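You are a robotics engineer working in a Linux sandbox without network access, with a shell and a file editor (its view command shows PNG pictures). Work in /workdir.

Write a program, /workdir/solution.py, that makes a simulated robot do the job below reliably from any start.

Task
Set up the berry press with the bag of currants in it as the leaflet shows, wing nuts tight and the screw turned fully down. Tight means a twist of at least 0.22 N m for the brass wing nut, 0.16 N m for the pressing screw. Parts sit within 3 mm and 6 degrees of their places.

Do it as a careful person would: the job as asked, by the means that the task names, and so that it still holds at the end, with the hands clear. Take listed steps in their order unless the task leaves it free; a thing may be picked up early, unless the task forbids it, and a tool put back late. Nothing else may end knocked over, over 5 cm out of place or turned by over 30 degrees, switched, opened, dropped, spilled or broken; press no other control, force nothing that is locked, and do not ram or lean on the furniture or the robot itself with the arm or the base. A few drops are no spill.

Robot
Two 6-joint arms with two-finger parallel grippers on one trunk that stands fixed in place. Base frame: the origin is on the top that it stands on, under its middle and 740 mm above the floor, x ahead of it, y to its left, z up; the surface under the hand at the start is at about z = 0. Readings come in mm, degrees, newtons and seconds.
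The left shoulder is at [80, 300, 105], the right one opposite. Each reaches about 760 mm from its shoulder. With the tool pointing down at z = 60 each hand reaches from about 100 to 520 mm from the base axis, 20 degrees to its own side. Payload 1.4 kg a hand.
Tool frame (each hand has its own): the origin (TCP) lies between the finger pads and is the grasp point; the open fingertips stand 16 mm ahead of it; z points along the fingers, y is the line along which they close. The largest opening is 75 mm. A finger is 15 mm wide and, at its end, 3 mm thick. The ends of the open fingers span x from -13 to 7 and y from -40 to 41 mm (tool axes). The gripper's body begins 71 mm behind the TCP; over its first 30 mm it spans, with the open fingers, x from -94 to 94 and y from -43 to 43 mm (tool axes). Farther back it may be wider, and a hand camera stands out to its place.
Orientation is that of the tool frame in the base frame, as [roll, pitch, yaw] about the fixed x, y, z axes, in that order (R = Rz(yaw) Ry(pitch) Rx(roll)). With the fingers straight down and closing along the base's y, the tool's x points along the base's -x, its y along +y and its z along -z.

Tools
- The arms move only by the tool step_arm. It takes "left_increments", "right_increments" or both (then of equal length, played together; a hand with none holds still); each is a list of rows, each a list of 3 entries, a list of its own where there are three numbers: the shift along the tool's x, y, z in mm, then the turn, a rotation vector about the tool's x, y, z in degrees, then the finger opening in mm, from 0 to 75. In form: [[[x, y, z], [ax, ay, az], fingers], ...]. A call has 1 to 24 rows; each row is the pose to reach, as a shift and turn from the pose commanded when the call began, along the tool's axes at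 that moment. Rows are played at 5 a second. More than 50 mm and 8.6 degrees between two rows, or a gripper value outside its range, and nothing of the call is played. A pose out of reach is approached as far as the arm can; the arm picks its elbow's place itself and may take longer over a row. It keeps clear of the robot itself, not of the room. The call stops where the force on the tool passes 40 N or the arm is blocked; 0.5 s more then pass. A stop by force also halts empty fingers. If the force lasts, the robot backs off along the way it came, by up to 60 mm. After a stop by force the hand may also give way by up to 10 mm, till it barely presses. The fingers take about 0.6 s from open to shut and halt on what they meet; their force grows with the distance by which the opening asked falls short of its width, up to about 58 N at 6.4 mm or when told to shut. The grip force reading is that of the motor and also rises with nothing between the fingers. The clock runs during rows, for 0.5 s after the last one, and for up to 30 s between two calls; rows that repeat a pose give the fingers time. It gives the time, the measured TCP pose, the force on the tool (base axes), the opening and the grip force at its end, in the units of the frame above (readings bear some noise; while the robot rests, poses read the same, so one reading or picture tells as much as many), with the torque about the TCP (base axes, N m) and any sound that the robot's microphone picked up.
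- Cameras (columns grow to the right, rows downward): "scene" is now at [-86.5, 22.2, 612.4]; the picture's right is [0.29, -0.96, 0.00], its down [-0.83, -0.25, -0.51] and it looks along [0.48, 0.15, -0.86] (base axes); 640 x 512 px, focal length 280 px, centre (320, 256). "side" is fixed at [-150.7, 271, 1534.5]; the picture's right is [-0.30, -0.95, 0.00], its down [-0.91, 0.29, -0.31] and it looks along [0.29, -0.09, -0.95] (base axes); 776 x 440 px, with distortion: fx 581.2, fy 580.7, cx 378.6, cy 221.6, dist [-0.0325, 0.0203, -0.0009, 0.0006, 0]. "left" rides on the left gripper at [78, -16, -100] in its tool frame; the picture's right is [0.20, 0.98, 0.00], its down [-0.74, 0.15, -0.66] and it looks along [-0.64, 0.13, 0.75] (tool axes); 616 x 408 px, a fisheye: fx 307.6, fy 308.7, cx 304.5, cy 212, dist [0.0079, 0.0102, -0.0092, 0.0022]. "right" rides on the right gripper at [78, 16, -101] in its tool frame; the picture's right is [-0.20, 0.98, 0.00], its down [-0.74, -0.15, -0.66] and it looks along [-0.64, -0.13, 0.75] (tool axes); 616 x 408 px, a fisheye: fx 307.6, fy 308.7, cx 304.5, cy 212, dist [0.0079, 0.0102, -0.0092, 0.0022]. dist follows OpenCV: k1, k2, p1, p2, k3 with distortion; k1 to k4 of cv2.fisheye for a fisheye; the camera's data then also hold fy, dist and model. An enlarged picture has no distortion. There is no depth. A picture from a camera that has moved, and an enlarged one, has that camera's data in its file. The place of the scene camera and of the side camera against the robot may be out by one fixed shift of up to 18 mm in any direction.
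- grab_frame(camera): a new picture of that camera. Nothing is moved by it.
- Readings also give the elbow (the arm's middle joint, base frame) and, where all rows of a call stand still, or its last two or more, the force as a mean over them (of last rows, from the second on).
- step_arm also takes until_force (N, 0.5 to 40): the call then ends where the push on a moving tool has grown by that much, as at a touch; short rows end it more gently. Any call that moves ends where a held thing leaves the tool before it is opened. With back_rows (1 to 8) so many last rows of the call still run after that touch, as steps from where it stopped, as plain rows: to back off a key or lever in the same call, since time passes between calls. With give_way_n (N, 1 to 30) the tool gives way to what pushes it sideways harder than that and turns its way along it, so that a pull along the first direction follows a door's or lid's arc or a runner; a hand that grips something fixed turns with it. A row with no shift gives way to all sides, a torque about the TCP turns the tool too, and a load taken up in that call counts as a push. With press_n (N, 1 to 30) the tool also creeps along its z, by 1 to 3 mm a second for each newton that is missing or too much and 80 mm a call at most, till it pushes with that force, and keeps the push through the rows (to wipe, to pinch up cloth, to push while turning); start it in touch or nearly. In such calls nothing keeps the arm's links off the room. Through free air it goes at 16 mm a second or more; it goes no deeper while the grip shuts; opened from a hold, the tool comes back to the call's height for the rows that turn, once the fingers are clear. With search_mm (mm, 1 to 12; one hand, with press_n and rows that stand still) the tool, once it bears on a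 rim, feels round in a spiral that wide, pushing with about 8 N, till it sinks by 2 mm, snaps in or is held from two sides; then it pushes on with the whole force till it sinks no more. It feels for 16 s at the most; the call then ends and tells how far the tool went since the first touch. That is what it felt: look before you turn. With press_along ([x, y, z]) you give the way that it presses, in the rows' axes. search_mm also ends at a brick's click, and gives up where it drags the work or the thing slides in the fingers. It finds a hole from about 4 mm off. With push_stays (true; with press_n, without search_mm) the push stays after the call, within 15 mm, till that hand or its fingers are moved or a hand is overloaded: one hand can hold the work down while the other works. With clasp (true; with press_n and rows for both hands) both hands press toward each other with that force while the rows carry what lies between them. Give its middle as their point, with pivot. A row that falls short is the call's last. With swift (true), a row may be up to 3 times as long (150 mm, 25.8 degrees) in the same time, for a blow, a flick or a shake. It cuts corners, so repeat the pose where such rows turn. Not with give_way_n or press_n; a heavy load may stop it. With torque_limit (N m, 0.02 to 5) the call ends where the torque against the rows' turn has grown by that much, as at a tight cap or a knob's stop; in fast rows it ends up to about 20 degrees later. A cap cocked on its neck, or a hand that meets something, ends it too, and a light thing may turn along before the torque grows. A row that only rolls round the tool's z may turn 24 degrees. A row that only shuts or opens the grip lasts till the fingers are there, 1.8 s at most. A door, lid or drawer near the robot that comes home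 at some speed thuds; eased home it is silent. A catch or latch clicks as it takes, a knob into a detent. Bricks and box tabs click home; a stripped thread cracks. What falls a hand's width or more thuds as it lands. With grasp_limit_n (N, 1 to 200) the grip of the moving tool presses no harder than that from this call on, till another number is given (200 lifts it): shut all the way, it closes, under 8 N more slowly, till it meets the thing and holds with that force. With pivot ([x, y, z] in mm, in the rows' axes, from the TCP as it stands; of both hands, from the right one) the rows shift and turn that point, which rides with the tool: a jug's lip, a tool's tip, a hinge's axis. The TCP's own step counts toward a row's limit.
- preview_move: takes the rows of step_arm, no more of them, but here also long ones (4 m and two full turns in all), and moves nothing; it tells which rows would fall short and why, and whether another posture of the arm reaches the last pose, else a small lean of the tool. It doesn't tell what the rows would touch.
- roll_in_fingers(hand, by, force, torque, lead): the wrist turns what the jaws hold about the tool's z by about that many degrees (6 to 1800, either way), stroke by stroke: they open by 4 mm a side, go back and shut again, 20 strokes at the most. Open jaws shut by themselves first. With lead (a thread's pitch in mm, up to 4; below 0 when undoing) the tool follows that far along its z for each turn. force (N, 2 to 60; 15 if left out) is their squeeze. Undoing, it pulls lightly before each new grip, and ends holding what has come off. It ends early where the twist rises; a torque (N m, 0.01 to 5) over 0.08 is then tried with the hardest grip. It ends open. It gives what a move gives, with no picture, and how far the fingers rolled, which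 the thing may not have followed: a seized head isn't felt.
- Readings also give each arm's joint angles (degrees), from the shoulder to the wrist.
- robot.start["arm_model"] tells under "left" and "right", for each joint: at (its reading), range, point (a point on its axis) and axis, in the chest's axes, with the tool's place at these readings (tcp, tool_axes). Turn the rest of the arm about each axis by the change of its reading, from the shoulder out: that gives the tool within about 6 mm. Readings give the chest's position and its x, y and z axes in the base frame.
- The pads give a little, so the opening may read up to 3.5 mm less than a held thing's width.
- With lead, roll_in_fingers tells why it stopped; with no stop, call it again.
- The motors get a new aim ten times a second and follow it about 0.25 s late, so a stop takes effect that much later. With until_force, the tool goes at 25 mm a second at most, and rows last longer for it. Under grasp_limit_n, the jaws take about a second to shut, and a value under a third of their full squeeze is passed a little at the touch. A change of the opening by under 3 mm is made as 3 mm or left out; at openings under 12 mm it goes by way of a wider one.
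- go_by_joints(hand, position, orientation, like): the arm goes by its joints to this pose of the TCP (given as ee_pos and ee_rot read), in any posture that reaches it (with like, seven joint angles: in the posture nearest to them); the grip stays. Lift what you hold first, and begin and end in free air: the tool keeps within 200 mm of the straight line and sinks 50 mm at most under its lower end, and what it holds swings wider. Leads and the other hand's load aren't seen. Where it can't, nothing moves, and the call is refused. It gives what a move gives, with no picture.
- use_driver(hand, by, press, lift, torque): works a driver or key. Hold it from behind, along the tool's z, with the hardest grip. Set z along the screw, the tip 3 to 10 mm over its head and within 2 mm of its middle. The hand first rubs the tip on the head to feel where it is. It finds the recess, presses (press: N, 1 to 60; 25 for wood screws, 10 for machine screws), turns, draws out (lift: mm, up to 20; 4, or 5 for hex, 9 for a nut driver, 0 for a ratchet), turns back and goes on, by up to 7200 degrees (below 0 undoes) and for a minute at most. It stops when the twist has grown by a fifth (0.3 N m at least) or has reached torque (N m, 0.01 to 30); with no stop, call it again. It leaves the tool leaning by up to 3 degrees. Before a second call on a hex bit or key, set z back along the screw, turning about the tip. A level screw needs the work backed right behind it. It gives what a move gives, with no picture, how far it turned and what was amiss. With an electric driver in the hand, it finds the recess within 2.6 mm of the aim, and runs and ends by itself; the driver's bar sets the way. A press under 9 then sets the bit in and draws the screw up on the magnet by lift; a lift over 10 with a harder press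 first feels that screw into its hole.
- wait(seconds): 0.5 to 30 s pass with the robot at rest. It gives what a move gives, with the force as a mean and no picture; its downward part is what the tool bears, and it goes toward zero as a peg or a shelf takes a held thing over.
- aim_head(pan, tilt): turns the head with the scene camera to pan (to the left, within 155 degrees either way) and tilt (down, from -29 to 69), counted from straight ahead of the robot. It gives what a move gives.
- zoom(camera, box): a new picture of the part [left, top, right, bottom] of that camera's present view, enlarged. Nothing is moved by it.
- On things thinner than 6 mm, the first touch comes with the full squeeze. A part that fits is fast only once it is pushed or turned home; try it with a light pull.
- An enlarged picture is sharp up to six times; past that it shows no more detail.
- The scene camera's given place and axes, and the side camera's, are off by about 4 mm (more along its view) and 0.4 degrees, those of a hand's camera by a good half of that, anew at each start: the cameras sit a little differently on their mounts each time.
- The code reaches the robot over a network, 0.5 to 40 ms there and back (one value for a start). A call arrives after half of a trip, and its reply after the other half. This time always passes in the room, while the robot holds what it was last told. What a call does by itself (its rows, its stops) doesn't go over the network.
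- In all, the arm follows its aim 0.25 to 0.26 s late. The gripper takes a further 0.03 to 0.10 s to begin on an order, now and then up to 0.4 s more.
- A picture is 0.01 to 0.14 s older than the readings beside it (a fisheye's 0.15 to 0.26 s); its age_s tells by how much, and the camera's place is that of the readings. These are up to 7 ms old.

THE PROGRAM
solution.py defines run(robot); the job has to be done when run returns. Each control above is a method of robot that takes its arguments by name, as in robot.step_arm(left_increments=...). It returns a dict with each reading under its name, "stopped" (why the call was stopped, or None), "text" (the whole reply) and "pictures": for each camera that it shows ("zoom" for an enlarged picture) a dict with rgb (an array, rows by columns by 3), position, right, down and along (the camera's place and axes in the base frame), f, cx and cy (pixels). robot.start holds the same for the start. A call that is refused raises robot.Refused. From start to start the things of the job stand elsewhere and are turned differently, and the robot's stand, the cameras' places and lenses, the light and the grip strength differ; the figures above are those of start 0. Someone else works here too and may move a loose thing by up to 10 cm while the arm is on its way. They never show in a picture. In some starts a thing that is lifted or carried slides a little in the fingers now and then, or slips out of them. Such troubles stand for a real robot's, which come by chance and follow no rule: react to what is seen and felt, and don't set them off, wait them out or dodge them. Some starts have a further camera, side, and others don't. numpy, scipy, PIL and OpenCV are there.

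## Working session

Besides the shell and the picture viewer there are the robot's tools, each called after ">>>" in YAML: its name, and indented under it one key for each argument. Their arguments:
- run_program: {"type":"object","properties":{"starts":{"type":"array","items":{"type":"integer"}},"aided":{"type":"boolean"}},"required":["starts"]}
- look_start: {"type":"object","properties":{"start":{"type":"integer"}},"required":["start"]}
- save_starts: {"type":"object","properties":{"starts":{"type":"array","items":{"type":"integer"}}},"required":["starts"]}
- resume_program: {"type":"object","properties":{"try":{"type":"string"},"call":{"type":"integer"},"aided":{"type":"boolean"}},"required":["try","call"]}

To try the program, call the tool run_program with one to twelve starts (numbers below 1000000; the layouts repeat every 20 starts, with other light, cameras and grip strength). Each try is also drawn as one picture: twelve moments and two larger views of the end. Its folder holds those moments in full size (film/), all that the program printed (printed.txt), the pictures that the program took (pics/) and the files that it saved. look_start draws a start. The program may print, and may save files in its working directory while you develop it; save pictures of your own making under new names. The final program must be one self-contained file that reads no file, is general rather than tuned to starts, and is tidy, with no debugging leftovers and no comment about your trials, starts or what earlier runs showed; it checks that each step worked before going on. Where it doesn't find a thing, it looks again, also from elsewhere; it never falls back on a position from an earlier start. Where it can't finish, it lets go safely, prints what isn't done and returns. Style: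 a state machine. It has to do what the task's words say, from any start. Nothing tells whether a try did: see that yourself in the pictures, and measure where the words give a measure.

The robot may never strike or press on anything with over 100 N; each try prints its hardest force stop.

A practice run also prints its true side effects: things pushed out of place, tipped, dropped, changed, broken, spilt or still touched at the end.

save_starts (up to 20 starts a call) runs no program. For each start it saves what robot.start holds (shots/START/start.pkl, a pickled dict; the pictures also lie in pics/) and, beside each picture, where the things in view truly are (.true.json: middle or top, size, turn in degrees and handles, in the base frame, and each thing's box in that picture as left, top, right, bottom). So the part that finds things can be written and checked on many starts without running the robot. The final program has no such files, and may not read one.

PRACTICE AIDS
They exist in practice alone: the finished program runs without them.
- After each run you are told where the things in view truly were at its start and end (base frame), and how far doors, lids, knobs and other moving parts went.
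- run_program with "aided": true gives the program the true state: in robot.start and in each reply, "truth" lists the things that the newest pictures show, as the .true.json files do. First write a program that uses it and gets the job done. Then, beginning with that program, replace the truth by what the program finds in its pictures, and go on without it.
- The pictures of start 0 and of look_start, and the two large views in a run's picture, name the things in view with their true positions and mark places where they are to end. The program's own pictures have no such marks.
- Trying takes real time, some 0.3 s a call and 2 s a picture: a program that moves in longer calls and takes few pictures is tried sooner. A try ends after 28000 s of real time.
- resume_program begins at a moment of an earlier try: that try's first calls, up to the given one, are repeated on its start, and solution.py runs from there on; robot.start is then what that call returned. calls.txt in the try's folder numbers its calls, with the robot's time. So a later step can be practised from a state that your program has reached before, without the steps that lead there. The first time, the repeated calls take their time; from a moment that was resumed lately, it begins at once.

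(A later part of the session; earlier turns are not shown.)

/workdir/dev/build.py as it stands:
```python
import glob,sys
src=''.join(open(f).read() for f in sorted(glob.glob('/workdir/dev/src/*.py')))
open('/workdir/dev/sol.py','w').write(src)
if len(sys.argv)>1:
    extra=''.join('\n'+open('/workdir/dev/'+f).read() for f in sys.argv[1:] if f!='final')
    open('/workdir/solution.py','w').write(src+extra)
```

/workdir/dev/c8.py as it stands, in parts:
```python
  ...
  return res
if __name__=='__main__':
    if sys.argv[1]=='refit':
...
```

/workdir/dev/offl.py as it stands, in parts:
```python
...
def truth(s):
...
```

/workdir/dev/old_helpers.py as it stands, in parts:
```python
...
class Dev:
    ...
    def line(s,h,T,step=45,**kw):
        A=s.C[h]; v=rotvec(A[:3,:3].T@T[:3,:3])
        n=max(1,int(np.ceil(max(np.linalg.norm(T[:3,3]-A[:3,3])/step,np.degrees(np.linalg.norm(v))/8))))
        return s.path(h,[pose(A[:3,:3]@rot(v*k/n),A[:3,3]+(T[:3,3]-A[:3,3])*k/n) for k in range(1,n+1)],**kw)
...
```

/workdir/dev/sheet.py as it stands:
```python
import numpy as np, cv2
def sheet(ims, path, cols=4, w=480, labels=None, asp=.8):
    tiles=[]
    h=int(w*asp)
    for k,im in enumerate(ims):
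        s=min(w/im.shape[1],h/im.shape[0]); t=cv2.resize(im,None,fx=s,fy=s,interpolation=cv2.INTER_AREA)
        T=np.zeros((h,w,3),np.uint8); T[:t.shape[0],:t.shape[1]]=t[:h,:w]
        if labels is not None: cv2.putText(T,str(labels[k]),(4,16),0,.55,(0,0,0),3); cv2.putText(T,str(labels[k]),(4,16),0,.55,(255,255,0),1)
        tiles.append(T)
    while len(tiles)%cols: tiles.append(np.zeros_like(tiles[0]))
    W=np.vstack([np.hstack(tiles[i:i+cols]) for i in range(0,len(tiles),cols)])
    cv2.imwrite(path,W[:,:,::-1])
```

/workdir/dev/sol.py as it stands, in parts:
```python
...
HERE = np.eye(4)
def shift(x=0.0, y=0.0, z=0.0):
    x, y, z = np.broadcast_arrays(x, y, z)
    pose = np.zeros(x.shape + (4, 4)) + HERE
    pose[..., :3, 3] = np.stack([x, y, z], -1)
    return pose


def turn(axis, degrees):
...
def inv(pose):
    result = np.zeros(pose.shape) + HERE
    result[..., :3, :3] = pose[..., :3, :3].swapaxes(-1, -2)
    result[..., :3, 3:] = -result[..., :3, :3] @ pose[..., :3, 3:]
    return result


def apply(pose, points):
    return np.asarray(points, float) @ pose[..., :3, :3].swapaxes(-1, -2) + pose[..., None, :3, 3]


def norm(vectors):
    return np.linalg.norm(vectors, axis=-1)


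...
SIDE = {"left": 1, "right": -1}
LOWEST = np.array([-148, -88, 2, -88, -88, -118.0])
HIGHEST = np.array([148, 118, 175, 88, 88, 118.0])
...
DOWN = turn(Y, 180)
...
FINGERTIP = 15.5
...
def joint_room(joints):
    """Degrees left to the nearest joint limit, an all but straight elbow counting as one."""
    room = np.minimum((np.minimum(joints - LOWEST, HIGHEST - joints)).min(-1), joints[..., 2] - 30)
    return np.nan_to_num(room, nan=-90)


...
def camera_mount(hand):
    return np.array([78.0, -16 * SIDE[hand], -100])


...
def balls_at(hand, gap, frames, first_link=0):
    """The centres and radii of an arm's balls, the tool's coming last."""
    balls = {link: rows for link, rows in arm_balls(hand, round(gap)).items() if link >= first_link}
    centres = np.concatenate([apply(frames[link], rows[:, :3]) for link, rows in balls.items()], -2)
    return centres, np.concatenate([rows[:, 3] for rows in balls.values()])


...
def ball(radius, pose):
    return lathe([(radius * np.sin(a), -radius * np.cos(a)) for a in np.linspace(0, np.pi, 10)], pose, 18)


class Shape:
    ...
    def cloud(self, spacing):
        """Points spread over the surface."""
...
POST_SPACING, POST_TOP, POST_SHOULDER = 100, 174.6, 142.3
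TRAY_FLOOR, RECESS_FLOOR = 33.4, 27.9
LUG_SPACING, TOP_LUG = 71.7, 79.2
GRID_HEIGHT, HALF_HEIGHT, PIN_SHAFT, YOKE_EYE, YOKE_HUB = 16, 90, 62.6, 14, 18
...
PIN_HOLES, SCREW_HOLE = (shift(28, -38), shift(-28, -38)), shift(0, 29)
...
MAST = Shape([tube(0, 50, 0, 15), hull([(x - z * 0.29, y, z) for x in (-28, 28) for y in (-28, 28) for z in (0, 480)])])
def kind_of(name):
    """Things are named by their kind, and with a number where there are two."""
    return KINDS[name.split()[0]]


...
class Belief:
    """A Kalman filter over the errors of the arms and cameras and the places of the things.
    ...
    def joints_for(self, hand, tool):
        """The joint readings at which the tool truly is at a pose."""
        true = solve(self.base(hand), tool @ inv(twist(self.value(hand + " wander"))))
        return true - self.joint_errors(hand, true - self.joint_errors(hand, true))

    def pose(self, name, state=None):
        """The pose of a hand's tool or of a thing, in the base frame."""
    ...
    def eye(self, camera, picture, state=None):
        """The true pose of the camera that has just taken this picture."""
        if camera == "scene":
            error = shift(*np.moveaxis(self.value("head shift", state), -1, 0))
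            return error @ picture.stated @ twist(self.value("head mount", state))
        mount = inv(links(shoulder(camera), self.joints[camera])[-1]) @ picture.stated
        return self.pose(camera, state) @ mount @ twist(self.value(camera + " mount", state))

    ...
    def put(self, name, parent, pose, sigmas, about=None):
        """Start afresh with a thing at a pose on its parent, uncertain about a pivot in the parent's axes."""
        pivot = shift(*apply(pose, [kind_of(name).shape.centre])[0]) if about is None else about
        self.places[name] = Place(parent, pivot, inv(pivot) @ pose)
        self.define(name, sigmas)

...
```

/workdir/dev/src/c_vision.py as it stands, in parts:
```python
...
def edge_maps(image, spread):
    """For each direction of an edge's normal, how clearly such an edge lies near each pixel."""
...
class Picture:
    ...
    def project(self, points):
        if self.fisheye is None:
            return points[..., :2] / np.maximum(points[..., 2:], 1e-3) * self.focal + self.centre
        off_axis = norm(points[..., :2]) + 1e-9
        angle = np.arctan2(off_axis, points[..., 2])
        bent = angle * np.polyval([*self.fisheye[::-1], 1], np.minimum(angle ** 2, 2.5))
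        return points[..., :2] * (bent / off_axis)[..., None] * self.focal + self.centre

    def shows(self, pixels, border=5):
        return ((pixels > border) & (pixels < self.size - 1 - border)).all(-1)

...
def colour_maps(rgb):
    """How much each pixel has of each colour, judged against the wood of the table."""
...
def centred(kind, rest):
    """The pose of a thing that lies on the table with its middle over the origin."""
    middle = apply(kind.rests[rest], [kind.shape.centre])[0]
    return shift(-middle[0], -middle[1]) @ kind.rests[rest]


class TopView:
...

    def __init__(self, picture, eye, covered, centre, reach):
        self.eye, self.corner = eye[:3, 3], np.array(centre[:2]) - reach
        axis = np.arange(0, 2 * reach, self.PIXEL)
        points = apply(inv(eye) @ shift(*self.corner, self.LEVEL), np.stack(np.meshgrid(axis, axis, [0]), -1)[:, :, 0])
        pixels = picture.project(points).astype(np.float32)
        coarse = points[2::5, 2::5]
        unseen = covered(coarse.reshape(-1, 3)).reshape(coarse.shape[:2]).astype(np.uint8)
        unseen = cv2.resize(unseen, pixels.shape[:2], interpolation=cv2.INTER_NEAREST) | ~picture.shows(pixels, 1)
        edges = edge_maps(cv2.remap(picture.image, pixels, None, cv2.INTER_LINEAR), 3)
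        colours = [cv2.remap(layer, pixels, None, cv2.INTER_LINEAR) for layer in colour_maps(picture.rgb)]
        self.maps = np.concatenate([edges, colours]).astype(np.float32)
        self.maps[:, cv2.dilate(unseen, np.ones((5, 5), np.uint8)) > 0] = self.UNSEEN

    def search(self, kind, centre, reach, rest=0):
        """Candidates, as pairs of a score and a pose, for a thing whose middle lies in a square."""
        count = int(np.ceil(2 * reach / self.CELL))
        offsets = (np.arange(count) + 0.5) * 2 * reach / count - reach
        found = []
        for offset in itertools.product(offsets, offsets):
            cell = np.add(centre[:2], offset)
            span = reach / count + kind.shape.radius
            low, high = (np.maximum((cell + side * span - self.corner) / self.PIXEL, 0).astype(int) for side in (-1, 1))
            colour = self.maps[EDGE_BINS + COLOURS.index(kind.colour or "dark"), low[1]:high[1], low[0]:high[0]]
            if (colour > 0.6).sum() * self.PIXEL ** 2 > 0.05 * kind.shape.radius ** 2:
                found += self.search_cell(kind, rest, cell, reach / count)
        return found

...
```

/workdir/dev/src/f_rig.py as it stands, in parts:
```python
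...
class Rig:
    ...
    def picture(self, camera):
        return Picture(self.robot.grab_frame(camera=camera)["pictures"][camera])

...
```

```bash
cd /workdir/dev; python3 - <<'E'
s=open('src/c_vision.py').read()
old=s[s.index("    def __init__(self, picture, eye, covered, centre, reach):"):s.index("    def search(self, kind, centre")]
new='''    def __init__(self, picture, eye, covered, centre, reach):
        self.picture, self.eye, self.corner = picture, eye[:3, 3], np.array(centre[:2]) - reach
        axis = np.arange(0, 2 * reach, self.PIXEL)
        points = apply(inv(eye) @ shift(*self.corner, self.LEVEL), np.stack(np.meshgrid(axis, axis, [0]), -1)[:, :, 0])
        pixels = picture.project(points).astype(np.float32)
        edges = edge_maps(cv2.remap(picture.image, pixels, None, cv2.INTER_LINEAR), 3)
        colours = [cv2.remap(layer, pixels, None, cv2.INTER_LINEAR) for layer in colour_maps(picture.rgb)]
        self.maps = np.concatenate([edges, colours]).astype(np.float32)
        self.maps[:, ~picture.shows(pixels, 3)] = self.UNSEEN
        self.rays = points[2::5, 2::5]
        self.hide(covered)

    def hide(self, covered):
        """Leave out what something else covers."""
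        unseen = covered(self.rays.reshape(-1, 3)).reshape(self.rays.shape[:2]).astype(np.uint8)
        unseen = cv2.resize(unseen, self.maps.shape[1:], interpolation=cv2.INTER_NEAREST)
        self.maps[:, cv2.dilate(unseen, np.ones((5, 5), np.uint8)) > 0] = self.UNSEEN

'''
open('src/c_vision.py','w').write(s.replace(old,new))
E
cat > src/e_planner.py <<'E'

# ---------------------------------------------------------------------------------- planning

WIDE_OPEN = 75
TRAVEL_CLEARANCE = 12
LEANS = (-24, -12, 0, 8, 16, 24, 32, 40, 48, 56)


def park_joints(hand):
    return np.array([125 * SIDE[hand], 20, 75, 45, 0, 0.0])


@dataclass(frozen=True, eq=False)
class Grasp:
    """A way to hold a thing. The frame lies in the thing where the pads meet it, with y the closing line."""
    frame: np.ndarray
    lean: float
    width: float
    opening: float
    cost: float = 0
    round: bool = False

    @cached_property
    def tool(self):
        """The tool's pose in the thing's axes. However it leans, the fingertips end in the frame's xy plane."""
        angle = np.radians(self.lean)
        lowest = 2.5 * np.cos(angle) + (10 * np.sin(angle) if angle > 0 else -7 * np.sin(angle))
        return self.frame @ shift(z=lowest) @ turn(Y, -self.lean) @ DOWN @ shift(1, 0, 2.5 - FINGERTIP)


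@cache
def grasps_of(kind):
    """The grasps of a kind of thing, but for those that its symmetry adds."""
    def family(frame, width, spare, cost=0, leans=LEANS, is_round=False):
        return [Grasp(frame, lean, width, min(width + 2 * spare, WIDE_OPEN), cost + (lean / 32) ** 2, is_round)
                for lean in leans]

    across, both_ways = turn(Z, 90), turn(Z, [90, -90])
    if kind == "grid":
        grasps = family(shift(z=4) @ across, 10.6, 7)
        for way in both_ways:
            grasps += family(shift(23, 0, 7) @ way, 56.7, 7, 0.6) + family(shift(37.5, 0, 7) @ way, 27.7, 7, 0.8)
        return grasps
    if kind == "half":
        return [grasp for stave in (-2.5, -1.5, -0.5, 0.5, 1.5, 2.5) for way in both_ways for grasp in
                family(turn(Z, 22.26 * stave) @ shift(56.2, 0, 79.5) @ way, 6.4, 8, 0.15 * stave ** 2)]
    if kind == "pin":
        return family(shift(z=69), 14.8, 7, is_round=True)
    if kind == "bag":
        return family(shift(z=58), 17, 10, is_round=True)
    if kind == "disc":
        return family(shift(z=11), 35.6, 8, is_round=True)
    if kind == "yoke":
        return [grasp for skew in (-28, -14, 0, 14, 28) for grasp in
                family(shift(z=3) @ turn(Z, 90 + skew), 33.8, 9, (skew / 28) ** 2, is_round=True)]
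    if kind == "nut":
        return [grasp for skew in (-24, 0, 24) for grasp in
                family(shift(z=2) @ turn(Z, skew), 21, 9, (skew / 24) ** 2, is_round=True)]
    return (family(shift(z=71), 23.8, 8, is_round=True)
            + family(shift(z=40) @ across @ turn(Y, -90) @ shift(z=-5), 13.4, 8, 0.5, (-40, -32, -24, -16), True))


def symmetries(kind):
    return turn(Z, np.arange(0, 360, kind.period or 15))


class Room:
    """What one arm has to keep clear of: the things, the mast, the table and the robot itself."""
    FAR = 25

    def __init__(self, belief, hand, without=()):
        self.belief, self.hand = belief, hand
        clouds = [MAST.cloud(8)]
        for name in belief.places:
            if name not in without and belief.places[name].parent != hand:
                shape = kind_of(name).shape
                clouds.append(apply(belief.pose(name), shape.cloud(3 if shape.radius < 170 else 8)))
        other, = set(SIDE) - {hand}
        centres, radii = balls_at(other, WIDE_OPEN, belief.frames(other))
        around = ball(1, HERE)[0][::4]
        clouds.append((centres[:, None] + radii[:, None, None] * around)[radii > 9].reshape(-1, 3))
        self.tree = cKDTree(np.vstack(clouds), balanced_tree=False, compact_nodes=False)

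    def clearance(self, joints, gap, load=None):
        """The room that is left at each row of joints, beyond a margin that grows from fingertip to elbow."""
        frames = self.belief.frames(self.hand, joints)
        centres, radii = balls_at(self.hand, gap, frames)
        radii = radii + np.minimum(0.25 * radii, 6)
        if load is not None:
            centres = np.concatenate([centres, apply(frames[-1], load)], 1)
            radii = np.r_[radii, np.full(len(load), 3)]
        room = centres[..., 2] - radii + 2
        for group in (radii < 8, (radii >= 8) & (radii < 30), radii >= 30):
            distance = self.tree.query(centres[:, group], distance_upper_bound=radii[group].max() + self.FAR)[0]
            room[:, group] = np.minimum(room[:, group], distance - radii[group])
        column, wrist = slice(0, 8), slice(17, None, 2)
        own = norm(centres[:, column, None] - centres[:, None, wrist]) - radii[column, None] - radii[wrist]
        return np.minimum(np.minimum(room[:, 3:].min(1), own.min((1, 2))), self.FAR)

    def route(self, goal, gap, load=None):
        """Waypoints in joint space from where the arm is to the goal, or None."""
        start = self.belief.joints[self.hand]
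        ends = np.minimum(self.clearance(np.array([start, goal]), gap, load) - 1, TRAVEL_CLEARANCE)
        tips = self.belief.frames(self.hand, np.array([start, goal]))[-1][:, :3, 3]

        def clear(paths, counts):
            joints = np.concatenate([np.linspace(paths[:, k], paths[:, k + 1], count + 1, axis=1)[:, 1:]
                                     for k, count in enumerate(counts)], 1)
            joints = joints.reshape(-1, 6)
            away = norm(self.belief.frames(self.hand, joints)[-1][:, None, :3, 3] - tips)
            needed = np.minimum((ends + 0.2 * away).min(1), TRAVEL_CLEARANCE)
            return (self.clearance(joints, gap, load) >= needed).reshape(len(paths), -1).all(1)

        random = np.random.default_rng(0)
        count = 600
        shares = np.stack([random.uniform(-0.3, 0.4, count), random.uniform(0.6, 1.3, count)], 1).clip(0, 1)
        size = random.uniform(0, 1, (count, 1, 1))
        detours = random.normal((0, -22, 0, -8, 0, 0), (9, 12, 16, 18, 6, 6), (count, 2, 6)) * size * 1.6
        detours[0] = 0
        vias = np.clip(start + shares[..., None] * (goal - start) + detours, LOWEST + (8, 50, 35, 8, 8, 3), HIGHEST - 3)
        paths = np.concatenate([np.tile(start, (count, 1, 1)), vias, np.tile(goal, (count, 1, 1))], 1)
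        paths = paths[np.argsort(norm(np.diff(paths, axis=1)).sum(1))]
        for batch in np.split(paths, np.r_[1, 20:count:40]):
            for path in batch[clear(batch, (3, 5, 3))]:
                if clear(path[None], (norm(np.diff(path, axis=0)) / 1.2).astype(int) + 1)[0]:
                    return list(path[1:])
        return None


def joint_cost(joints):
    """How awkward a run of postures is; infinite where one is out of reach."""
    room = joint_room(joints).min(-1)
    strain = np.nan_to_num((joints[..., 4] / 70) ** 2 + (joints[..., 5] / 140) ** 2).mean(-1)
    return np.where(room > 3, strain + np.maximum(1 - room / 14, 0) ** 2 * 3, np.inf)


def back_off(tool, distance):
    """The tool drawn back along its fingers and upward."""
    way = (0, 0, 1) - tool[..., :3, 2]
    return shift(*np.moveaxis(way / norm(way)[..., None] * distance, -1, 0)) @ tool


HOVER = 40


def stances(belief, hand, tracks, grasps, room=None):
    """The cost of holding a thing along each track, a run of its poses ending at rest, with each grasp."""
    tools = tracks[:, None] @ np.array([grasp.tool for grasp in grasps])[None, :, None]
    rest = tools[:, :, -1:]
    joints = belief.joints_for(hand, np.concatenate([tools, back_off(rest, HOVER / 2), back_off(rest, HOVER)], 2))
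    costs = joint_cost(joints)
    costs[rest[:, :, 0, 2, 2] > -0.15] = np.inf
    if room is None:
        return costs
    checked = np.full(costs.shape, np.inf)
    for column, grasp in enumerate(grasps):
        rows = np.argsort(costs[:, column])[:10]
        rows = rows[np.isfinite(costs[rows, column])]
        if len(rows):
            held, empty = joints[rows, column, :-3], joints[rows, column, -3:]
            clearance = np.minimum(room.clearance(held.reshape(-1, 6), grasp.width).reshape(len(rows), -1).min(1),
                                   room.clearance(empty.reshape(-1, 6), grasp.opening).reshape(len(rows), -1).min(1))
            checked[rows, column] = np.where(clearance > 0, costs[rows, column] + 3 / (1 + clearance), np.inf)
    return checked


@dataclass
class Move:
    """One carrying of a thing: the turn that names its pose for the grasp, and the track to its new place."""
    hand: str
    grasp: Grasp
    symmetry: np.ndarray
    track: np.ndarray
    cost: float
    final: bool = True


def raised(poses, heights):
    """Tracks that come straight down on to each of the poses."""
    return shift(z=heights) @ poses[:, None]


def plan_move(belief, name, tracks, lift, rests, banned=()):
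    """The best next move of a thing toward one of the tracks: straight there, or to a place to regrasp it."""
    kind, grasps = kind_of(name), grasps_of(name.split()[0])
    own = np.array([grasp.cost for grasp in grasps])
    turns = symmetries(kind)
    rooms = {hand: Room(belief, hand, [name]) for hand in SIDE}
    starts = raised(belief.pose(name) @ turns, [lift, 0])
    picks = {hand: stances(belief, hand, starts, grasps, rooms[hand]) + own for hand in SIDE}
    for hand, grasp in banned:
        picks[hand][:, [other is grasp for other in grasps]] += 2

    def best(hand, tracks, places):
        totals = picks[hand].min(0) + places.min(0)
        column = totals.argmin()
        return Move(hand, grasps[column], turns[picks[hand][:, column].argmin()],
                    tracks[places[:, column].argmin()], totals[column])

    places = {hand: stances(belief, hand, tracks, grasps, rooms[hand]) for hand in SIDE}
    choice = min((best(hand, tracks, places[hand]) for hand in SIDE), key=lambda move: move.cost)
    if choice.cost > 5.5 and len(rests):
        stops = np.array([raised(rest @ turns, [lift, 0]) for rest in rests])
        rough = {hand: stances(belief, hand, stops.reshape(-1, 2, 4, 4), grasps).reshape(len(rests), len(turns), -1).min(1)
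                 for hand in SIDE}
        first = np.min([rough[hand] + picks[hand].min(0) for hand in SIDE], (0, 2))
        second = np.min([rough[hand] + own + places[hand].min(0) for hand in SIDE], (0, 2))
        for stop in stops[np.argsort(first + second)[:5]]:
            there = {hand: stances(belief, hand, stop, grasps, rooms[hand]) for hand in SIDE}
            move = min((best(hand, stop, there[hand]) for hand in SIDE), key=lambda move: move.cost)
            onward = min((there[hand].min(0) + own + places[hand].min(0)).min() for hand in SIDE)
            move.cost, move.final = 2.5 + 0.5 * move.cost + onward, False
            choice = min(choice, move, key=lambda move: move.cost)
    return choice if np.isfinite(choice.cost) else None


def free_spots(belief, name):
    """Poses in which a thing could be set down on a clear part of the table."""
    kind, press = kind_of(name), belief.pose("press")
    others = [apply(belief.pose(other), kind_of(other).shape.cloud(8))[:, :2] for other in belief.places if other != name]
    spots = np.array(list(itertools.product(range(120, 500, 50), range(-550, 551, 50))))
    spots = spots[abs(spots[:, 1] - press[1, 3]) < 500]
    clear = cKDTree(np.vstack(others + [MAST.cloud(8)[:, :2]])).query(spots)[0] > kind.shape.radius + 22
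    spots = spots[clear][np.argsort(norm(spots[clear] - (250, 0)))[:24]]
    yaws = turn(Z, np.arange(0, kind.period or 1, 30))
    return (shift(*spots.T)[:, None] @ yaws @ centred(kind, 0)).reshape(-1, 4, 4)


def viewpoints(belief, hand, point, distance, wrist):
    """Joints from which a hand's camera looks at a point, the nearest to these two wrist angles first."""
    grid = np.array(list(itertools.product(range(0, 360, 15), range(0, 71, 10), range(-120, 121, 20)))).T
    aim = camera_mount(hand) + distance * np.array([-0.5, 0, 0.866])
    tools = shift(*point) @ turn(Z, grid[0]) @ turn(Y, -grid[1]) @ DOWN @ turn(Z, grid[2]) @ shift(*-aim)
    steep = apply(tools, [camera_mount(hand)])[:, 0, 2] > point[2] + 0.7 * distance
    joints = belief.joints_for(hand, tools[steep])
    joints = joints[joint_room(joints) > 6]
    joints = joints[np.argsort(norm(joints[:, 4:] - wrist) + 0.2 * norm(joints - belief.joints[hand]))[:80]]
    return joints[Room(belief, hand).clearance(joints, WIDE_OPEN) >= Room.FAR] if len(joints) else joints

E
sed -i '/^WIDE_OPEN = 75/d' src/f_rig.py
cat > src/h_places.py <<'E'

# ---------------------------------------------------------------------------------- the leaflet's places

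LIFTS = {"grid": 25, "half": 25, "pin": 45, "bag": 25, "disc": 25, "yoke": 25, "nut": 25, "screw": 45}
BAG_SEAT = RECESS_FLOOR + GRID_HEIGHT
DISC_SEAT = BAG_SEAT + 55
PIN_SEAT = TRAY_FLOOR + TOP_LUG - PIN_SHAFT
NUT_START, SCREW_START = POST_TOP, POST_SHOULDER + YOKE_HUB


def tracks_to(step):
    """The ways by which a step's part may come to its place, as runs of poses in the press's axes."""
    around = turn(Z, np.arange(0, 360, 15))
    if step == "grid":
        return raised(shift(z=RECESS_FLOOR) @ turn(Z, [0, 180]), [40, 10, 0])
    if step == "left half":
        return shift(0, [[6, 2, 0]], [[32, 14, 0]]) @ shift(z=TRAY_FLOOR) @ turn(Z, 90)
    if step == "right half":
        return shift(0, [[-19, -19, -10, 0]], [[32, 0.5, 0.5, 0]]) @ shift(z=TRAY_FLOOR) @ turn(Z, -90)
    if step.endswith("pin"):
        return raised(shift(LUG_SPACING * (-1 if step == "front pin" else 1), 0, PIN_SEAT) @ around, [80, 66, 30, 0])
    if step == "bag":
        return raised(shift(z=BAG_SEAT) @ around, [105, 85, 40, 0])
    if step == "disc":
        return raised(shift(z=DISC_SEAT) @ around, [50, 30, 0])
    if step == "yoke":
        return raised(shift(z=POST_SHOULDER) @ turn(Z, [0, 180]), [48, 36, 0])
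    if step.endswith("nut"):
        return raised(shift(0, POST_SPACING * SIDE[step.split()[0]], NUT_START) @ around, [16, 4, -6])
    return raised(shift(z=SCREW_START) @ around, [18, 4, -6])

E
python3 build.py; cat > t5.py <<'E'
from offl import *
import sys
PR={0:(350,150),1:(300,-100),2:(350,250),3:(350,50),4:(350,200),5:(350,-50),6:(350,150),7:(350,-250),8:(350,250),9:(350,50),10:(350,-50),11:(300,0),12:(350,50),13:(350,-50),14:(350,50),15:(350,-150),16:(350,-50),17:(350,200),18:(350,200),19:(350,-50)}
STEPS=[('grid','grid'),('left half','half 1'),('right half','half 2'),('front pin','pin 1'),('back pin','pin 2'),('bag','bag'),('disc','disc'),('yoke','yoke'),('left nut','nut 1'),('right nut','nut 2'),('screw','screw')]
for s in map(int,sys.argv[1:]):
    b=Belief(); b.joints={h:park_joints(h) for h in SIDE}; t0=time.time()
    for n,T in truth(s).items(): b.put(n,'table',T,np.zeros(6))
    b.put('press','table',shift(*PR[s]),np.zeros(6)); out=[]
    for step,n in STEPS:
        if n not in b.places: out.append(n+' ?'); continue
        tr=b.pose('press')@tracks_to(step); k=n.split()[0]; txt=''
        for it in range(3):
            rests=[] if k=='pin' else (b.pose('holder')@SCREW_HOLE@shift(z=6)@turn(Z,np.arange(0,180,20)) if k=='screw' else free_spots(b,n))
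            m=plan_move(b,n,tr,LIFTS[k],rests)
            if m is None: txt+='NONE'; break
            txt+=f"{m.hand[0]}{m.grasp.lean}"+(f"w{m.grasp.width:.0f}" if k in('grid','screw') else '')+f"({m.cost:.1f})"
            if m.final: break
            b.put(n,'table',m.track[-1],np.zeros(6)); txt+='>'
        b.put(n,'table',tr[0,-1],np.zeros(6)); out.append(k[:2]+':'+txt)
    print(s,' '.join(out),round(time.time()-t0),flush=True)
E
export OMP_NUM_THREADS=1; python3 t5.py 0 1 2 3 4 5 6 7 8 9 > o1.txt 2>&1 & python3 t5.py 10 11 12 13 14 15 16 17 18 19 >o2.txt 2>&1; wait; cat o1.txt o2.txt
```

```text
0 gr:l8w57(2.7) ha:l16(4.1)>l16(1.0) ha:l24(2.9) pi:l40(2.1) pi:NONE ba:l24(0.9) di:l16(0.7) yo:r40(3.9) nu:l24(2.5) nu:r32(3.0) sc:NONE 3
1 gr:l16w57(2.6) ha:l-24(4.3) ha:l8(4.4)>r16(1.1) pi:r24(1.7) pi:r24(2.0) ba:r24(1.1) di:r16(0.7) yo:r24(2.2) nu:l40(2.7) nu:r24(2.7) sc:NONE 3
2 gr:l32w28(4.5) ha:l16(1.1) ha:l16(1.6) pi:l24(1.1) pi:l24(1.5) ba:l24(1.0) di:l16(0.7) yo:l40(3.9) nu:l24(2.5) nu:r40(2.7) sc:r-16w13(1.6) 1
3 gr:l8w57(3.0) ha:l8(4.0)>l16(1.0) ha:l8(4.5)>l16(1.7) pi:r32(2.6) pi:NONE ba:l24(1.0) di:l16(0.8) yo:r32(2.2) nu:r40(2.9) nu:r24(1.7) sc:NONE 4
4 gr:l32w28(4.0) ha:l16(1.7) ha:l16(2.5) pi:l40(2.0) pi:l40(3.1) ba:l24(0.9) di:l16(0.7) yo:l48(4.4) nu:l24(2.0) nu:l24(1.8) sc:NONE 1
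5 gr:l16w57(3.0) ha:r24(1.2) ha:l8(4.0)>r16(1.1) pi:r24(1.6) pi:r32(2.2) ba:l32(1.3) di:r16(0.8) yo:r24(2.5) nu:r16(5.7)>l24(1.6) nu:r24(1.5) sc:r-16w13(2.2) 4
6 gr:l8w57(2.8) ha:l8(3.7) ha:l16(1.7) pi:l24(1.2) pi:l24(1.8) ba:l24(0.9) di:l16(0.7) yo:r40(3.9) nu:l48(4.8) nu:l24(2.8) sc:NONE 1
7 gr:r16w57(3.0) ha:r8(4.2)>r16(1.2) ha:r16(1.2) pi:r24(1.1) pi:r24(1.5) ba:r56(4.0) di:r16(0.7) yo:r32(3.8) nu:r24(1.9) nu:r24(1.7) sc:r-16w13(1.8) 2
8 gr:l8w57(2.6) ha:l16(1.5) ha:l24(1.6) pi:l24(1.1) pi:l32(2.0) ba:l24(0.9) di:l16(0.7) yo:l32(3.3) nu:l24(1.7) nu:l24(2.5) sc:NONE 1
9 gr:l8w57(2.4) ha:l16(2.0) ha:l8(4.5)>l16(1.6) pi:r32(2.2) pi:NONE ba:l24(1.0) di:l16(0.8) yo:r32(2.5) nu:r40(2.8) nu:l32(1.9) sc:r-16w13(1.9) 3
10 gr:l8w28(2.8) ha:r16(1.0) ha:l8(4.1)>r16(1.1) pi:r24(1.5) pi:r32(2.2) ba:l32(1.3) di:r16(0.8) yo:r24(2.5) nu:r32(2.6) nu:r24(1.6) sc:r32w24(3.9) 3
11 gr:l8w57(2.8) ha:l16(0.9) ha:l8(4.2)>l24(1.4) pi:r24(1.9) pi:r32(2.9) ba:l24(1.0) di:r16(0.8) yo:r24(2.0) nu:r32(2.3) nu:r24(2.0) sc:r-16w13(1.6) 3
12 gr:l8w57(2.6) ha:l16(1.4) ha:l16(2.9) pi:r32(2.1) pi:NONE ba:l24(1.0) di:l16(0.8) yo:r32(2.6) nu:l24(1.5) nu:r24(3.3) sc:r-16w13(1.8) 1
13 gr:l16w57(2.6) ha:r24(1.4) ha:l32(2.4) pi:r24(1.7) pi:r32(2.3) ba:l32(1.3) di:l24(1.7) yo:r32(2.7) nu:r32(1.9) nu:r24(1.8) sc:NONE 2
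14 gr:l8w57(2.7) ha:l-12(3.6) ha:l16(1.7) pi:r32(1.9) pi:NONE ba:l24(1.0) di:l16(0.8) yo:r32(2.4) nu:l24(2.7) nu:r32(3.7) sc:r-16w13(1.3) 1
15 gr:l24w28(3.4) ha:r8(4.4)>r16(1.2) ha:l8(4.1)>r16(1.1) pi:r24(1.3) pi:r24(1.8) ba:r32(1.3) di:r16(0.7) yo:r24(2.7) nu:r24(2.8) nu:r24(2.7) sc:NONE 4
16 gr:l16w57(2.6) ha:l24(1.3) ha:l8(3.8)>r16(1.1) pi:r24(1.5) pi:r32(2.2) ba:r32(1.4) di:r16(0.8) yo:r24(2.1) nu:r32(2.4) nu:r-24(4.7) sc:NONE 3
17 gr:l16w57(2.8) ha:l16(1.0) ha:l16(3.2) pi:l24(1.2) pi:l32(2.0) ba:l24(0.8) di:l16(0.7) yo:l24(3.1) nu:l24(1.6) nu:r40(3.3) sc:NONE 1
18 gr:l8w28(3.4) ha:l24(3.2) ha:l24(1.4) pi:l32(1.5) pi:NONE ba:l24(0.8) di:l16(0.7) yo:r48(4.1) nu:l24(1.5) nu:NONE sc:NONE 2
19 gr:l16w57(2.6) ha:l24(4.8)>l24(1.6) ha:r16(1.3) pi:r24(1.5) pi:r32(2.2) ba:l32(1.3) di:r16(0.8) yo:r24(3.4) nu:r32(1.9) nu:r24(2.7) sc:NONE 3
```

```bash
cd /workdir/dev; cat > t6.py <<'E'
from offl import *
def why(room,joints,gap):
    b=room.belief; c,r=balls_at(room.hand,gap,b.frames(room.hand,joints)); rr=r+np.minimum(.25*r,6); d=room.tree.query(c)[0]-rr; k=d.argmin()
    return round(d[k],1),apply(inv(b.frames(room.hand,joints)[-1]),c[k:k+1])[0].round(),(room.tree.data[room.tree.query(c[k])[1]]-b.pose('press')[:3,3]).round()
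if __name__=='__main__':
    b=Belief(); b.joints={h:park_joints(h) for h in SIDE}
    for n,T in truth(3).items(): b.put(n,'table',T,np.zeros(6))
    b.put('press','table',shift(350,50),np.zeros(6))
    for st,n in (('grid','grid'),('left half','half 1'),('right half','half 2'),('front pin','pin 1')): b.put(n,'table',(b.pose('press')@tracks_to(st))[0,-1],np.zeros(6))
    tr=b.pose('press')@tracks_to('back pin'); room=Room(b,'right',['pin 2'])
    for g in grasps_of('pin')[6:]:
        q=b.joints_for('right',tr@g.tool)
        for i in np.flatnonzero(joint_room(q).min(1)>3): print(g.lean,i*15,joint_room(q[i]).min().round(),why(room,q[i,-1],g.width),why(room,q[i,-1],g.opening))
E
python3 t6.py
```

```text
40 15 14.0 (np.float64(-0.2), array([ 8., 10.,  8.]), array([ 59.,   6., 123.])) (np.float64(-0.3), array([ 8., 17.,  8.]), array([ 57.,  15., 123.]))
40 30 23.0 (np.float64(-0.6), array([ 8., 10.,  8.]), array([ 59.,   3., 123.])) (np.float64(-1.1), array([ 8., 16., 14.]), array([ 58.,  12., 122.]))
40 45 25.0 (np.float64(-0.5), array([ 8.,  9., 13.]), array([ 60.,   4., 120.])) (np.float64(-1.5), array([ 4., 16., 14.]), array([ 57.,   9., 123.]))
40 60 22.0 (np.float64(-18.0), array([  78.,   16., -100.]), array([  -4., -104.,  164.])) (np.float64(-18.0), array([  78.,   16., -100.]), array([  -4., -104.,  164.]))
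40 75 12.0 (np.float64(-0.9), array([ 8., 10., 13.]), array([ 60.,  -3., 120.])) (np.float64(-1.2), array([ 8., 16., 13.]), array([ 54.,  -3., 122.]))
48 0 18.0 (np.float64(-6.4), array([  78.,   16., -100.]), array([-68.,   5., 132.])) (np.float64(-6.4), array([  78.,   16., -100.]), array([-68.,   5., 132.]))
48 15 34.0 (np.float64(-3.7), array([  78.,   16., -100.]), array([-70.,  -7., 131.])) (np.float64(-3.7), array([  78.,   16., -100.]), array([-70.,  -7., 131.]))
48 30 41.0 (np.float64(-1.1), array([ 8., 10.,  8.]), array([ 59.,   3., 123.])) (np.float64(-1.2), array([ 8., 16., 13.]), array([ 58.,  12., 122.]))
48 45 43.0 (np.float64(-0.8), array([ 8., 10., 14.]), array([ 60.,   4., 120.])) (np.float64(-1.1), array([ 8., 17.,  8.]), array([ 54.,   6., 123.]))
48 60 41.0 (np.float64(-16.7), array([  78.,   16., -100.]), array([  -6., -106.,  142.])) (np.float64(-16.7), array([  78.,   16., -100.]), array([  -6., -106.,  142.]))
48 75 32.0 (np.float64(-1.1), array([ 8., 10., 14.]), array([ 60.,  -3., 120.])) (np.float64(-1.1), array([ 8., 17.,  8.]), array([ 54.,  -5., 123.]))
48 90 15.0 (np.float64(0.4), array([ 8., 10., 13.]), array([ 60.,  -6., 120.])) (np.float64(-0.8), array([ 8., 17.,  8.]), array([ 56.,  -8., 123.]))
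56 0 35.0 (np.float64(-13.8), array([  78.,   16., -100.]), array([-69.,   7., 129.])) (np.float64(-13.8), array([  78.,   16., -100.]), array([-69.,   7., 129.]))
56 15 49.0 (np.float64(-13.8), array([  78.,   16., -100.]), array([-57., -19., 122.])) (np.float64(-13.8), array([  78.,   16., -100.]), array([-57., -19., 122.]))
56 30 56.0 (np.float64(-5.3), array([  78.,   16., -100.]), array([-44., -41., 123.])) (np.float64(-5.3), array([  78.,   16., -100.]), array([-44., -41., 123.]))
56 45 58.0 (np.float64(-0.5), array([ 8., 10., 13.]), array([ 60.,   4., 120.])) (np.float64(-1.9), array([ 8., 17.,  8.]), array([ 54.,   6., 123.]))
56 60 55.0 (np.float64(-16.7), array([  78.,   16., -100.]), array([  -6., -106.,  126.])) (np.float64(-16.7), array([  78.,   16., -100.]), array([  -6., -106.,  126.]))
56 75 47.0 (np.float64(-1.3), array([ 8., 10.,  8.]), array([ 60.,  -5., 123.])) (np.float64(-1.7), array([ 8., 17.,  8.]), array([ 54.,  -5., 123.]))
56 90 32.0 (np.float64(0.3), array([ 8., 10., 13.]), array([ 60.,  -3., 120.])) (np.float64(-1.5), array([ 8., 17.,  8.]), array([ 56.,  -8., 123.]))
56 345 4.0 (np.float64(-6.7), array([  78.,   16., -100.]), array([-44.,  41., 123.])) (np.float64(-6.7), array([  78.,   16., -100.]), array([-44.,  41., 123.]))
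```

```bash
cd /workdir/dev; wc -l src/*.py *.py; cat build.py; cat src/a_geometry.py
```

```text
   173 src/a_geometry.py
   195 src/b_shapes.py
   308 src/c_vision.py
   129 src/d_belief.py
   239 src/e_planner.py
    84 src/f_rig.py
    59 src/g_eyes.py
    31 src/h_places.py
     6 build.py
    14 c1.py
    10 c10.py
    19 c11.py
    10 c2.py
    23 c3.py
    45 c4.py
    15 c5.py
    15 c6.py
     7 c7.py
    65 c8.py
    48 c9.py
   108 calcore.py
   110 calshapes.py
    30 k0.py
    20 k1.py
    51 kin.py
    35 offl.py
    40 old_helpers.py
    12 sheet.py
  1218 sol.py
    19 t1.py
    22 t2.py
     7 t3.py
    16 t4.py
    20 t5.py
    13 t6.py
    16 x_collect.py
  3232 total
import glob,sys
src=''.join(open(f).read() for f in sorted(glob.glob('/workdir/dev/src/*.py')))
open('/workdir/dev/sol.py','w').write(src)
if len(sys.argv)>1:
    extra=''.join('\n'+open('/workdir/dev/'+f).read() for f in sys.argv[1:] if f!='final')
    open('/workdir/solution.py','w').write(src+extra)
"""Set up the berry press with its bag of currants, in the order of the leaflet.

The things are found by matching models of their edges to the cameras' pictures. One Kalman
filter holds their places together with the errors of both arms and of the cameras. A planner
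picks the hand, the grasp and the way, and a state machine works through the leaflet and checks
each step before it goes on. Lengths are in mm and angles in degrees.
"""
import itertools
from dataclasses import dataclass
from functools import cache, cached_property

import cv2
import numpy as np
from scipy.spatial import ConvexHull, cKDTree
from scipy.spatial.transform import Rotation

# ---------------------------------------------------------------------------------- poses

X, Y, Z = range(3)
HERE = np.eye(4)


def shift(x=0.0, y=0.0, z=0.0):
    x, y, z = np.broadcast_arrays(x, y, z)
    pose = np.zeros(x.shape + (4, 4)) + HERE
    pose[..., :3, 3] = np.stack([x, y, z], -1)
    return pose


def turn(axis, degrees):
    angle = np.radians(degrees)
    pose = np.zeros(np.shape(angle) + (4, 4)) + HERE
    i, j = (axis + 1) % 3, (axis + 2) % 3
    pose[..., i, i] = pose[..., j, j] = np.cos(angle)
    pose[..., j, i] = np.sin(angle)
    pose[..., i, j] = -pose[..., j, i]
    return pose


def twist(vector):
    """The pose of six numbers: a shift and a rotation vector."""
    vector = np.asarray(vector, float)
    pose = shift(vector[..., 0], vector[..., 1], vector[..., 2])
    rotation = Rotation.from_rotvec(np.radians(vector[..., 3:]).reshape(-1, 3))
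    pose[..., :3, :3] = rotation.as_matrix().reshape(vector.shape[:-1] + (3, 3))
    return pose


def untwist(pose):
    rotation = Rotation.from_matrix(pose[..., :3, :3].reshape(-1, 3, 3)).as_rotvec()
    return np.concatenate([pose[..., :3, 3], np.degrees(rotation).reshape(pose.shape[:-2] + (3,))], -1)


def inv(pose):
    result = np.zeros(pose.shape) + HERE
    result[..., :3, :3] = pose[..., :3, :3].swapaxes(-1, -2)
    result[..., :3, 3:] = -result[..., :3, :3] @ pose[..., :3, 3:]
    return result


def apply(pose, points):
    return np.asarray(points, float) @ pose[..., :3, :3].swapaxes(-1, -2) + pose[..., None, :3, 3]


def norm(vectors):
    return np.linalg.norm(vectors, axis=-1)


def wrap(angle, period=360):
    return (angle + period / 2) % period - period / 2


def yaw_of(pose):
    return np.degrees(np.arctan2(pose[..., 1, 0], pose[..., 0, 0]))


def tilt_of(pose):
    return np.degrees(np.arccos(np.clip(pose[..., 2, 2], -1, 1)))


# ---------------------------------------------------------------------------------- the arms

SIDE = {"left": 1, "right": -1}
LOWEST = np.array([-148, -88, 2, -88, -88, -118.0])
HIGHEST = np.array([148, 118, 175, 88, 88, 118.0])
UPPER_ARM, FOREARM, FOREARM_RISE, WRIST = 264, 245, 60, 74
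DOWN = turn(Y, 180)
FLANGE_TO_TOOL = shift(-44, 0, -166.3) @ DOWN
FINGERTIP = 15.5
JOINT_AXES = (Z, Y, Y, Y, X, Z)
LINK_WEIGHTS = ((1, 12.8, (0, 0, 132)), (2, 9.8, (122, 0, 55)), (3, 4.5, (20, 0, -60)),
                (4, 3.4, (0, 0, -10)), (5, 6.9, (0, 0, -70)))


def shoulder(hand):
    return shift(60, 300 * SIDE[hand], 105)


def links(base, joints):
    """The frames of the six links and of the tool."""
    offsets = (HERE, shift(20), shift(z=UPPER_ARM), shift(FOREARM, 0, FOREARM_RISE), shift(z=-WRIST), HERE)
    frames, frame = [], base
    for i, zero in enumerate((0, 0, 90, 90, 0, 0)):
        frame = frame @ offsets[i] @ turn(JOINT_AXES[i], joints[..., i] - zero)
        frames.append(frame)
    return frames + [frame @ FLANGE_TO_TOOL]


def solve(base, tool):
    """The joint angles that put the tool at a pose; NaN where it is too far."""
    flange = inv(base) @ tool @ inv(FLANGE_TO_TOOL)
    wrist = flange[..., :3, 3]
    swing = np.degrees(np.arctan2(wrist[..., 1], wrist[..., 0]))
    rest = turn(Z, -swing) @ flange
    pitch = np.arctan2(rest[..., 0, 2], rest[..., 2, 2])
    out = norm(wrist[..., :2]) - 20 + WRIST * np.sin(pitch)
    up = wrist[..., 2] + WRIST * np.cos(pitch)
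    forearm = np.hypot(FOREARM, FOREARM_RISE)
    cosine = (out ** 2 + up ** 2 - UPPER_ARM ** 2 - forearm ** 2) / (2 * UPPER_ARM * forearm)
    bend = np.arccos(np.where(abs(cosine) < 1, cosine, np.nan))
    lift = np.degrees(np.arctan2(out, up) - np.arctan2(forearm * np.sin(bend), UPPER_ARM + forearm * np.cos(bend)))
    elbow = np.degrees(bend + np.arctan2(FOREARM_RISE, FOREARM))
    return np.stack([swing, lift, elbow, np.degrees(pitch) + 180 - lift - elbow,
                     -np.degrees(np.arcsin(np.clip(rest[..., 1, 2], -1, 1))),
                     np.degrees(np.arctan2(rest[..., 1, 0], rest[..., 1, 1]))], -1)


def joint_room(joints):
    """Degrees left to the nearest joint limit, an all but straight elbow counting as one."""
    room = np.minimum((np.minimum(joints - LOWEST, HIGHEST - joints)).min(-1), joints[..., 2] - 30)
    return np.nan_to_num(room, nan=-90)


def gravity_torques(joints):
    frames = links(HERE, joints)
    torques = np.zeros(joints.shape)
    for link, weight, centre in LINK_WEIGHTS:
        point = apply(frames[link], [centre])[..., 0, :]
        for j in range(1, min(link, 4) + 1):
            lever, axis = point - frames[j][..., :3, 3], frames[j][..., :3, JOINT_AXES[j]]
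            torques[..., j] += weight / 1000 * (axis[..., 1] * lever[..., 0] - axis[..., 0] * lever[..., 1])
    return torques


def camera_mount(hand):
    return np.array([78.0, -16 * SIDE[hand], -100])


@cache
def arm_balls(hand, gap):
    """Balls that cover an arm: for each link, rows of x, y, z and radius."""
    def chain(start, end, count):
        return np.linspace(start, end, count)

    tool = [chain((-44, 0, -166, 34), (-44, 0, -100, 34), 4), chain((-30, 0, -125, 10), (*camera_mount(hand), 10), 8),
            [(*camera_mount(hand), 19)]]
    tool += [chain((x, -36, -80, 15), (x, 36, -80, 15), 5) for x in (-80, -56, -32, -8)]
    for side in (1, -1):
        for z, back, radius, count in ((13.5, -5, 2, 4), (8, -9, 2.5, 4), (1, -14, 3.5, 4), (-8, -20, 5, 4),
                                       (-20, -30, 7, 4), (-35, -42, 9.5, 4), (-52, -52, 12, 4), (-68, -62, 14, 4)):
            y = side * (gap / 2 + radius)
            tool.append(chain((10 - radius, y, z, radius), (back, y, z, radius), count))
    return {0: chain((0, 0, -70, 48), (10, 0, 0, 52), 3), 1: chain((0, 0, 40, 44), (0, 0, UPPER_ARM, 48), 7),
            2: chain((20, 0, 50, 44), (FOREARM, 0, FOREARM_RISE, 42), 7),
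            3: np.array([(0, 0, -40, 42), (55, 0, -70, 38), (55, 0, -35, 38)]), 6: np.vstack(tool)}


def balls_at(hand, gap, frames, first_link=0):
    """The centres and radii of an arm's balls, the tool's coming last."""
    balls = {link: rows for link, rows in arm_balls(hand, round(gap)).items() if link >= first_link}
    centres = np.concatenate([apply(frames[link], rows[:, :3]) for link, rows in balls.items()], -2)
    return centres, np.concatenate([rows[:, 3] for rows in balls.values()])
```

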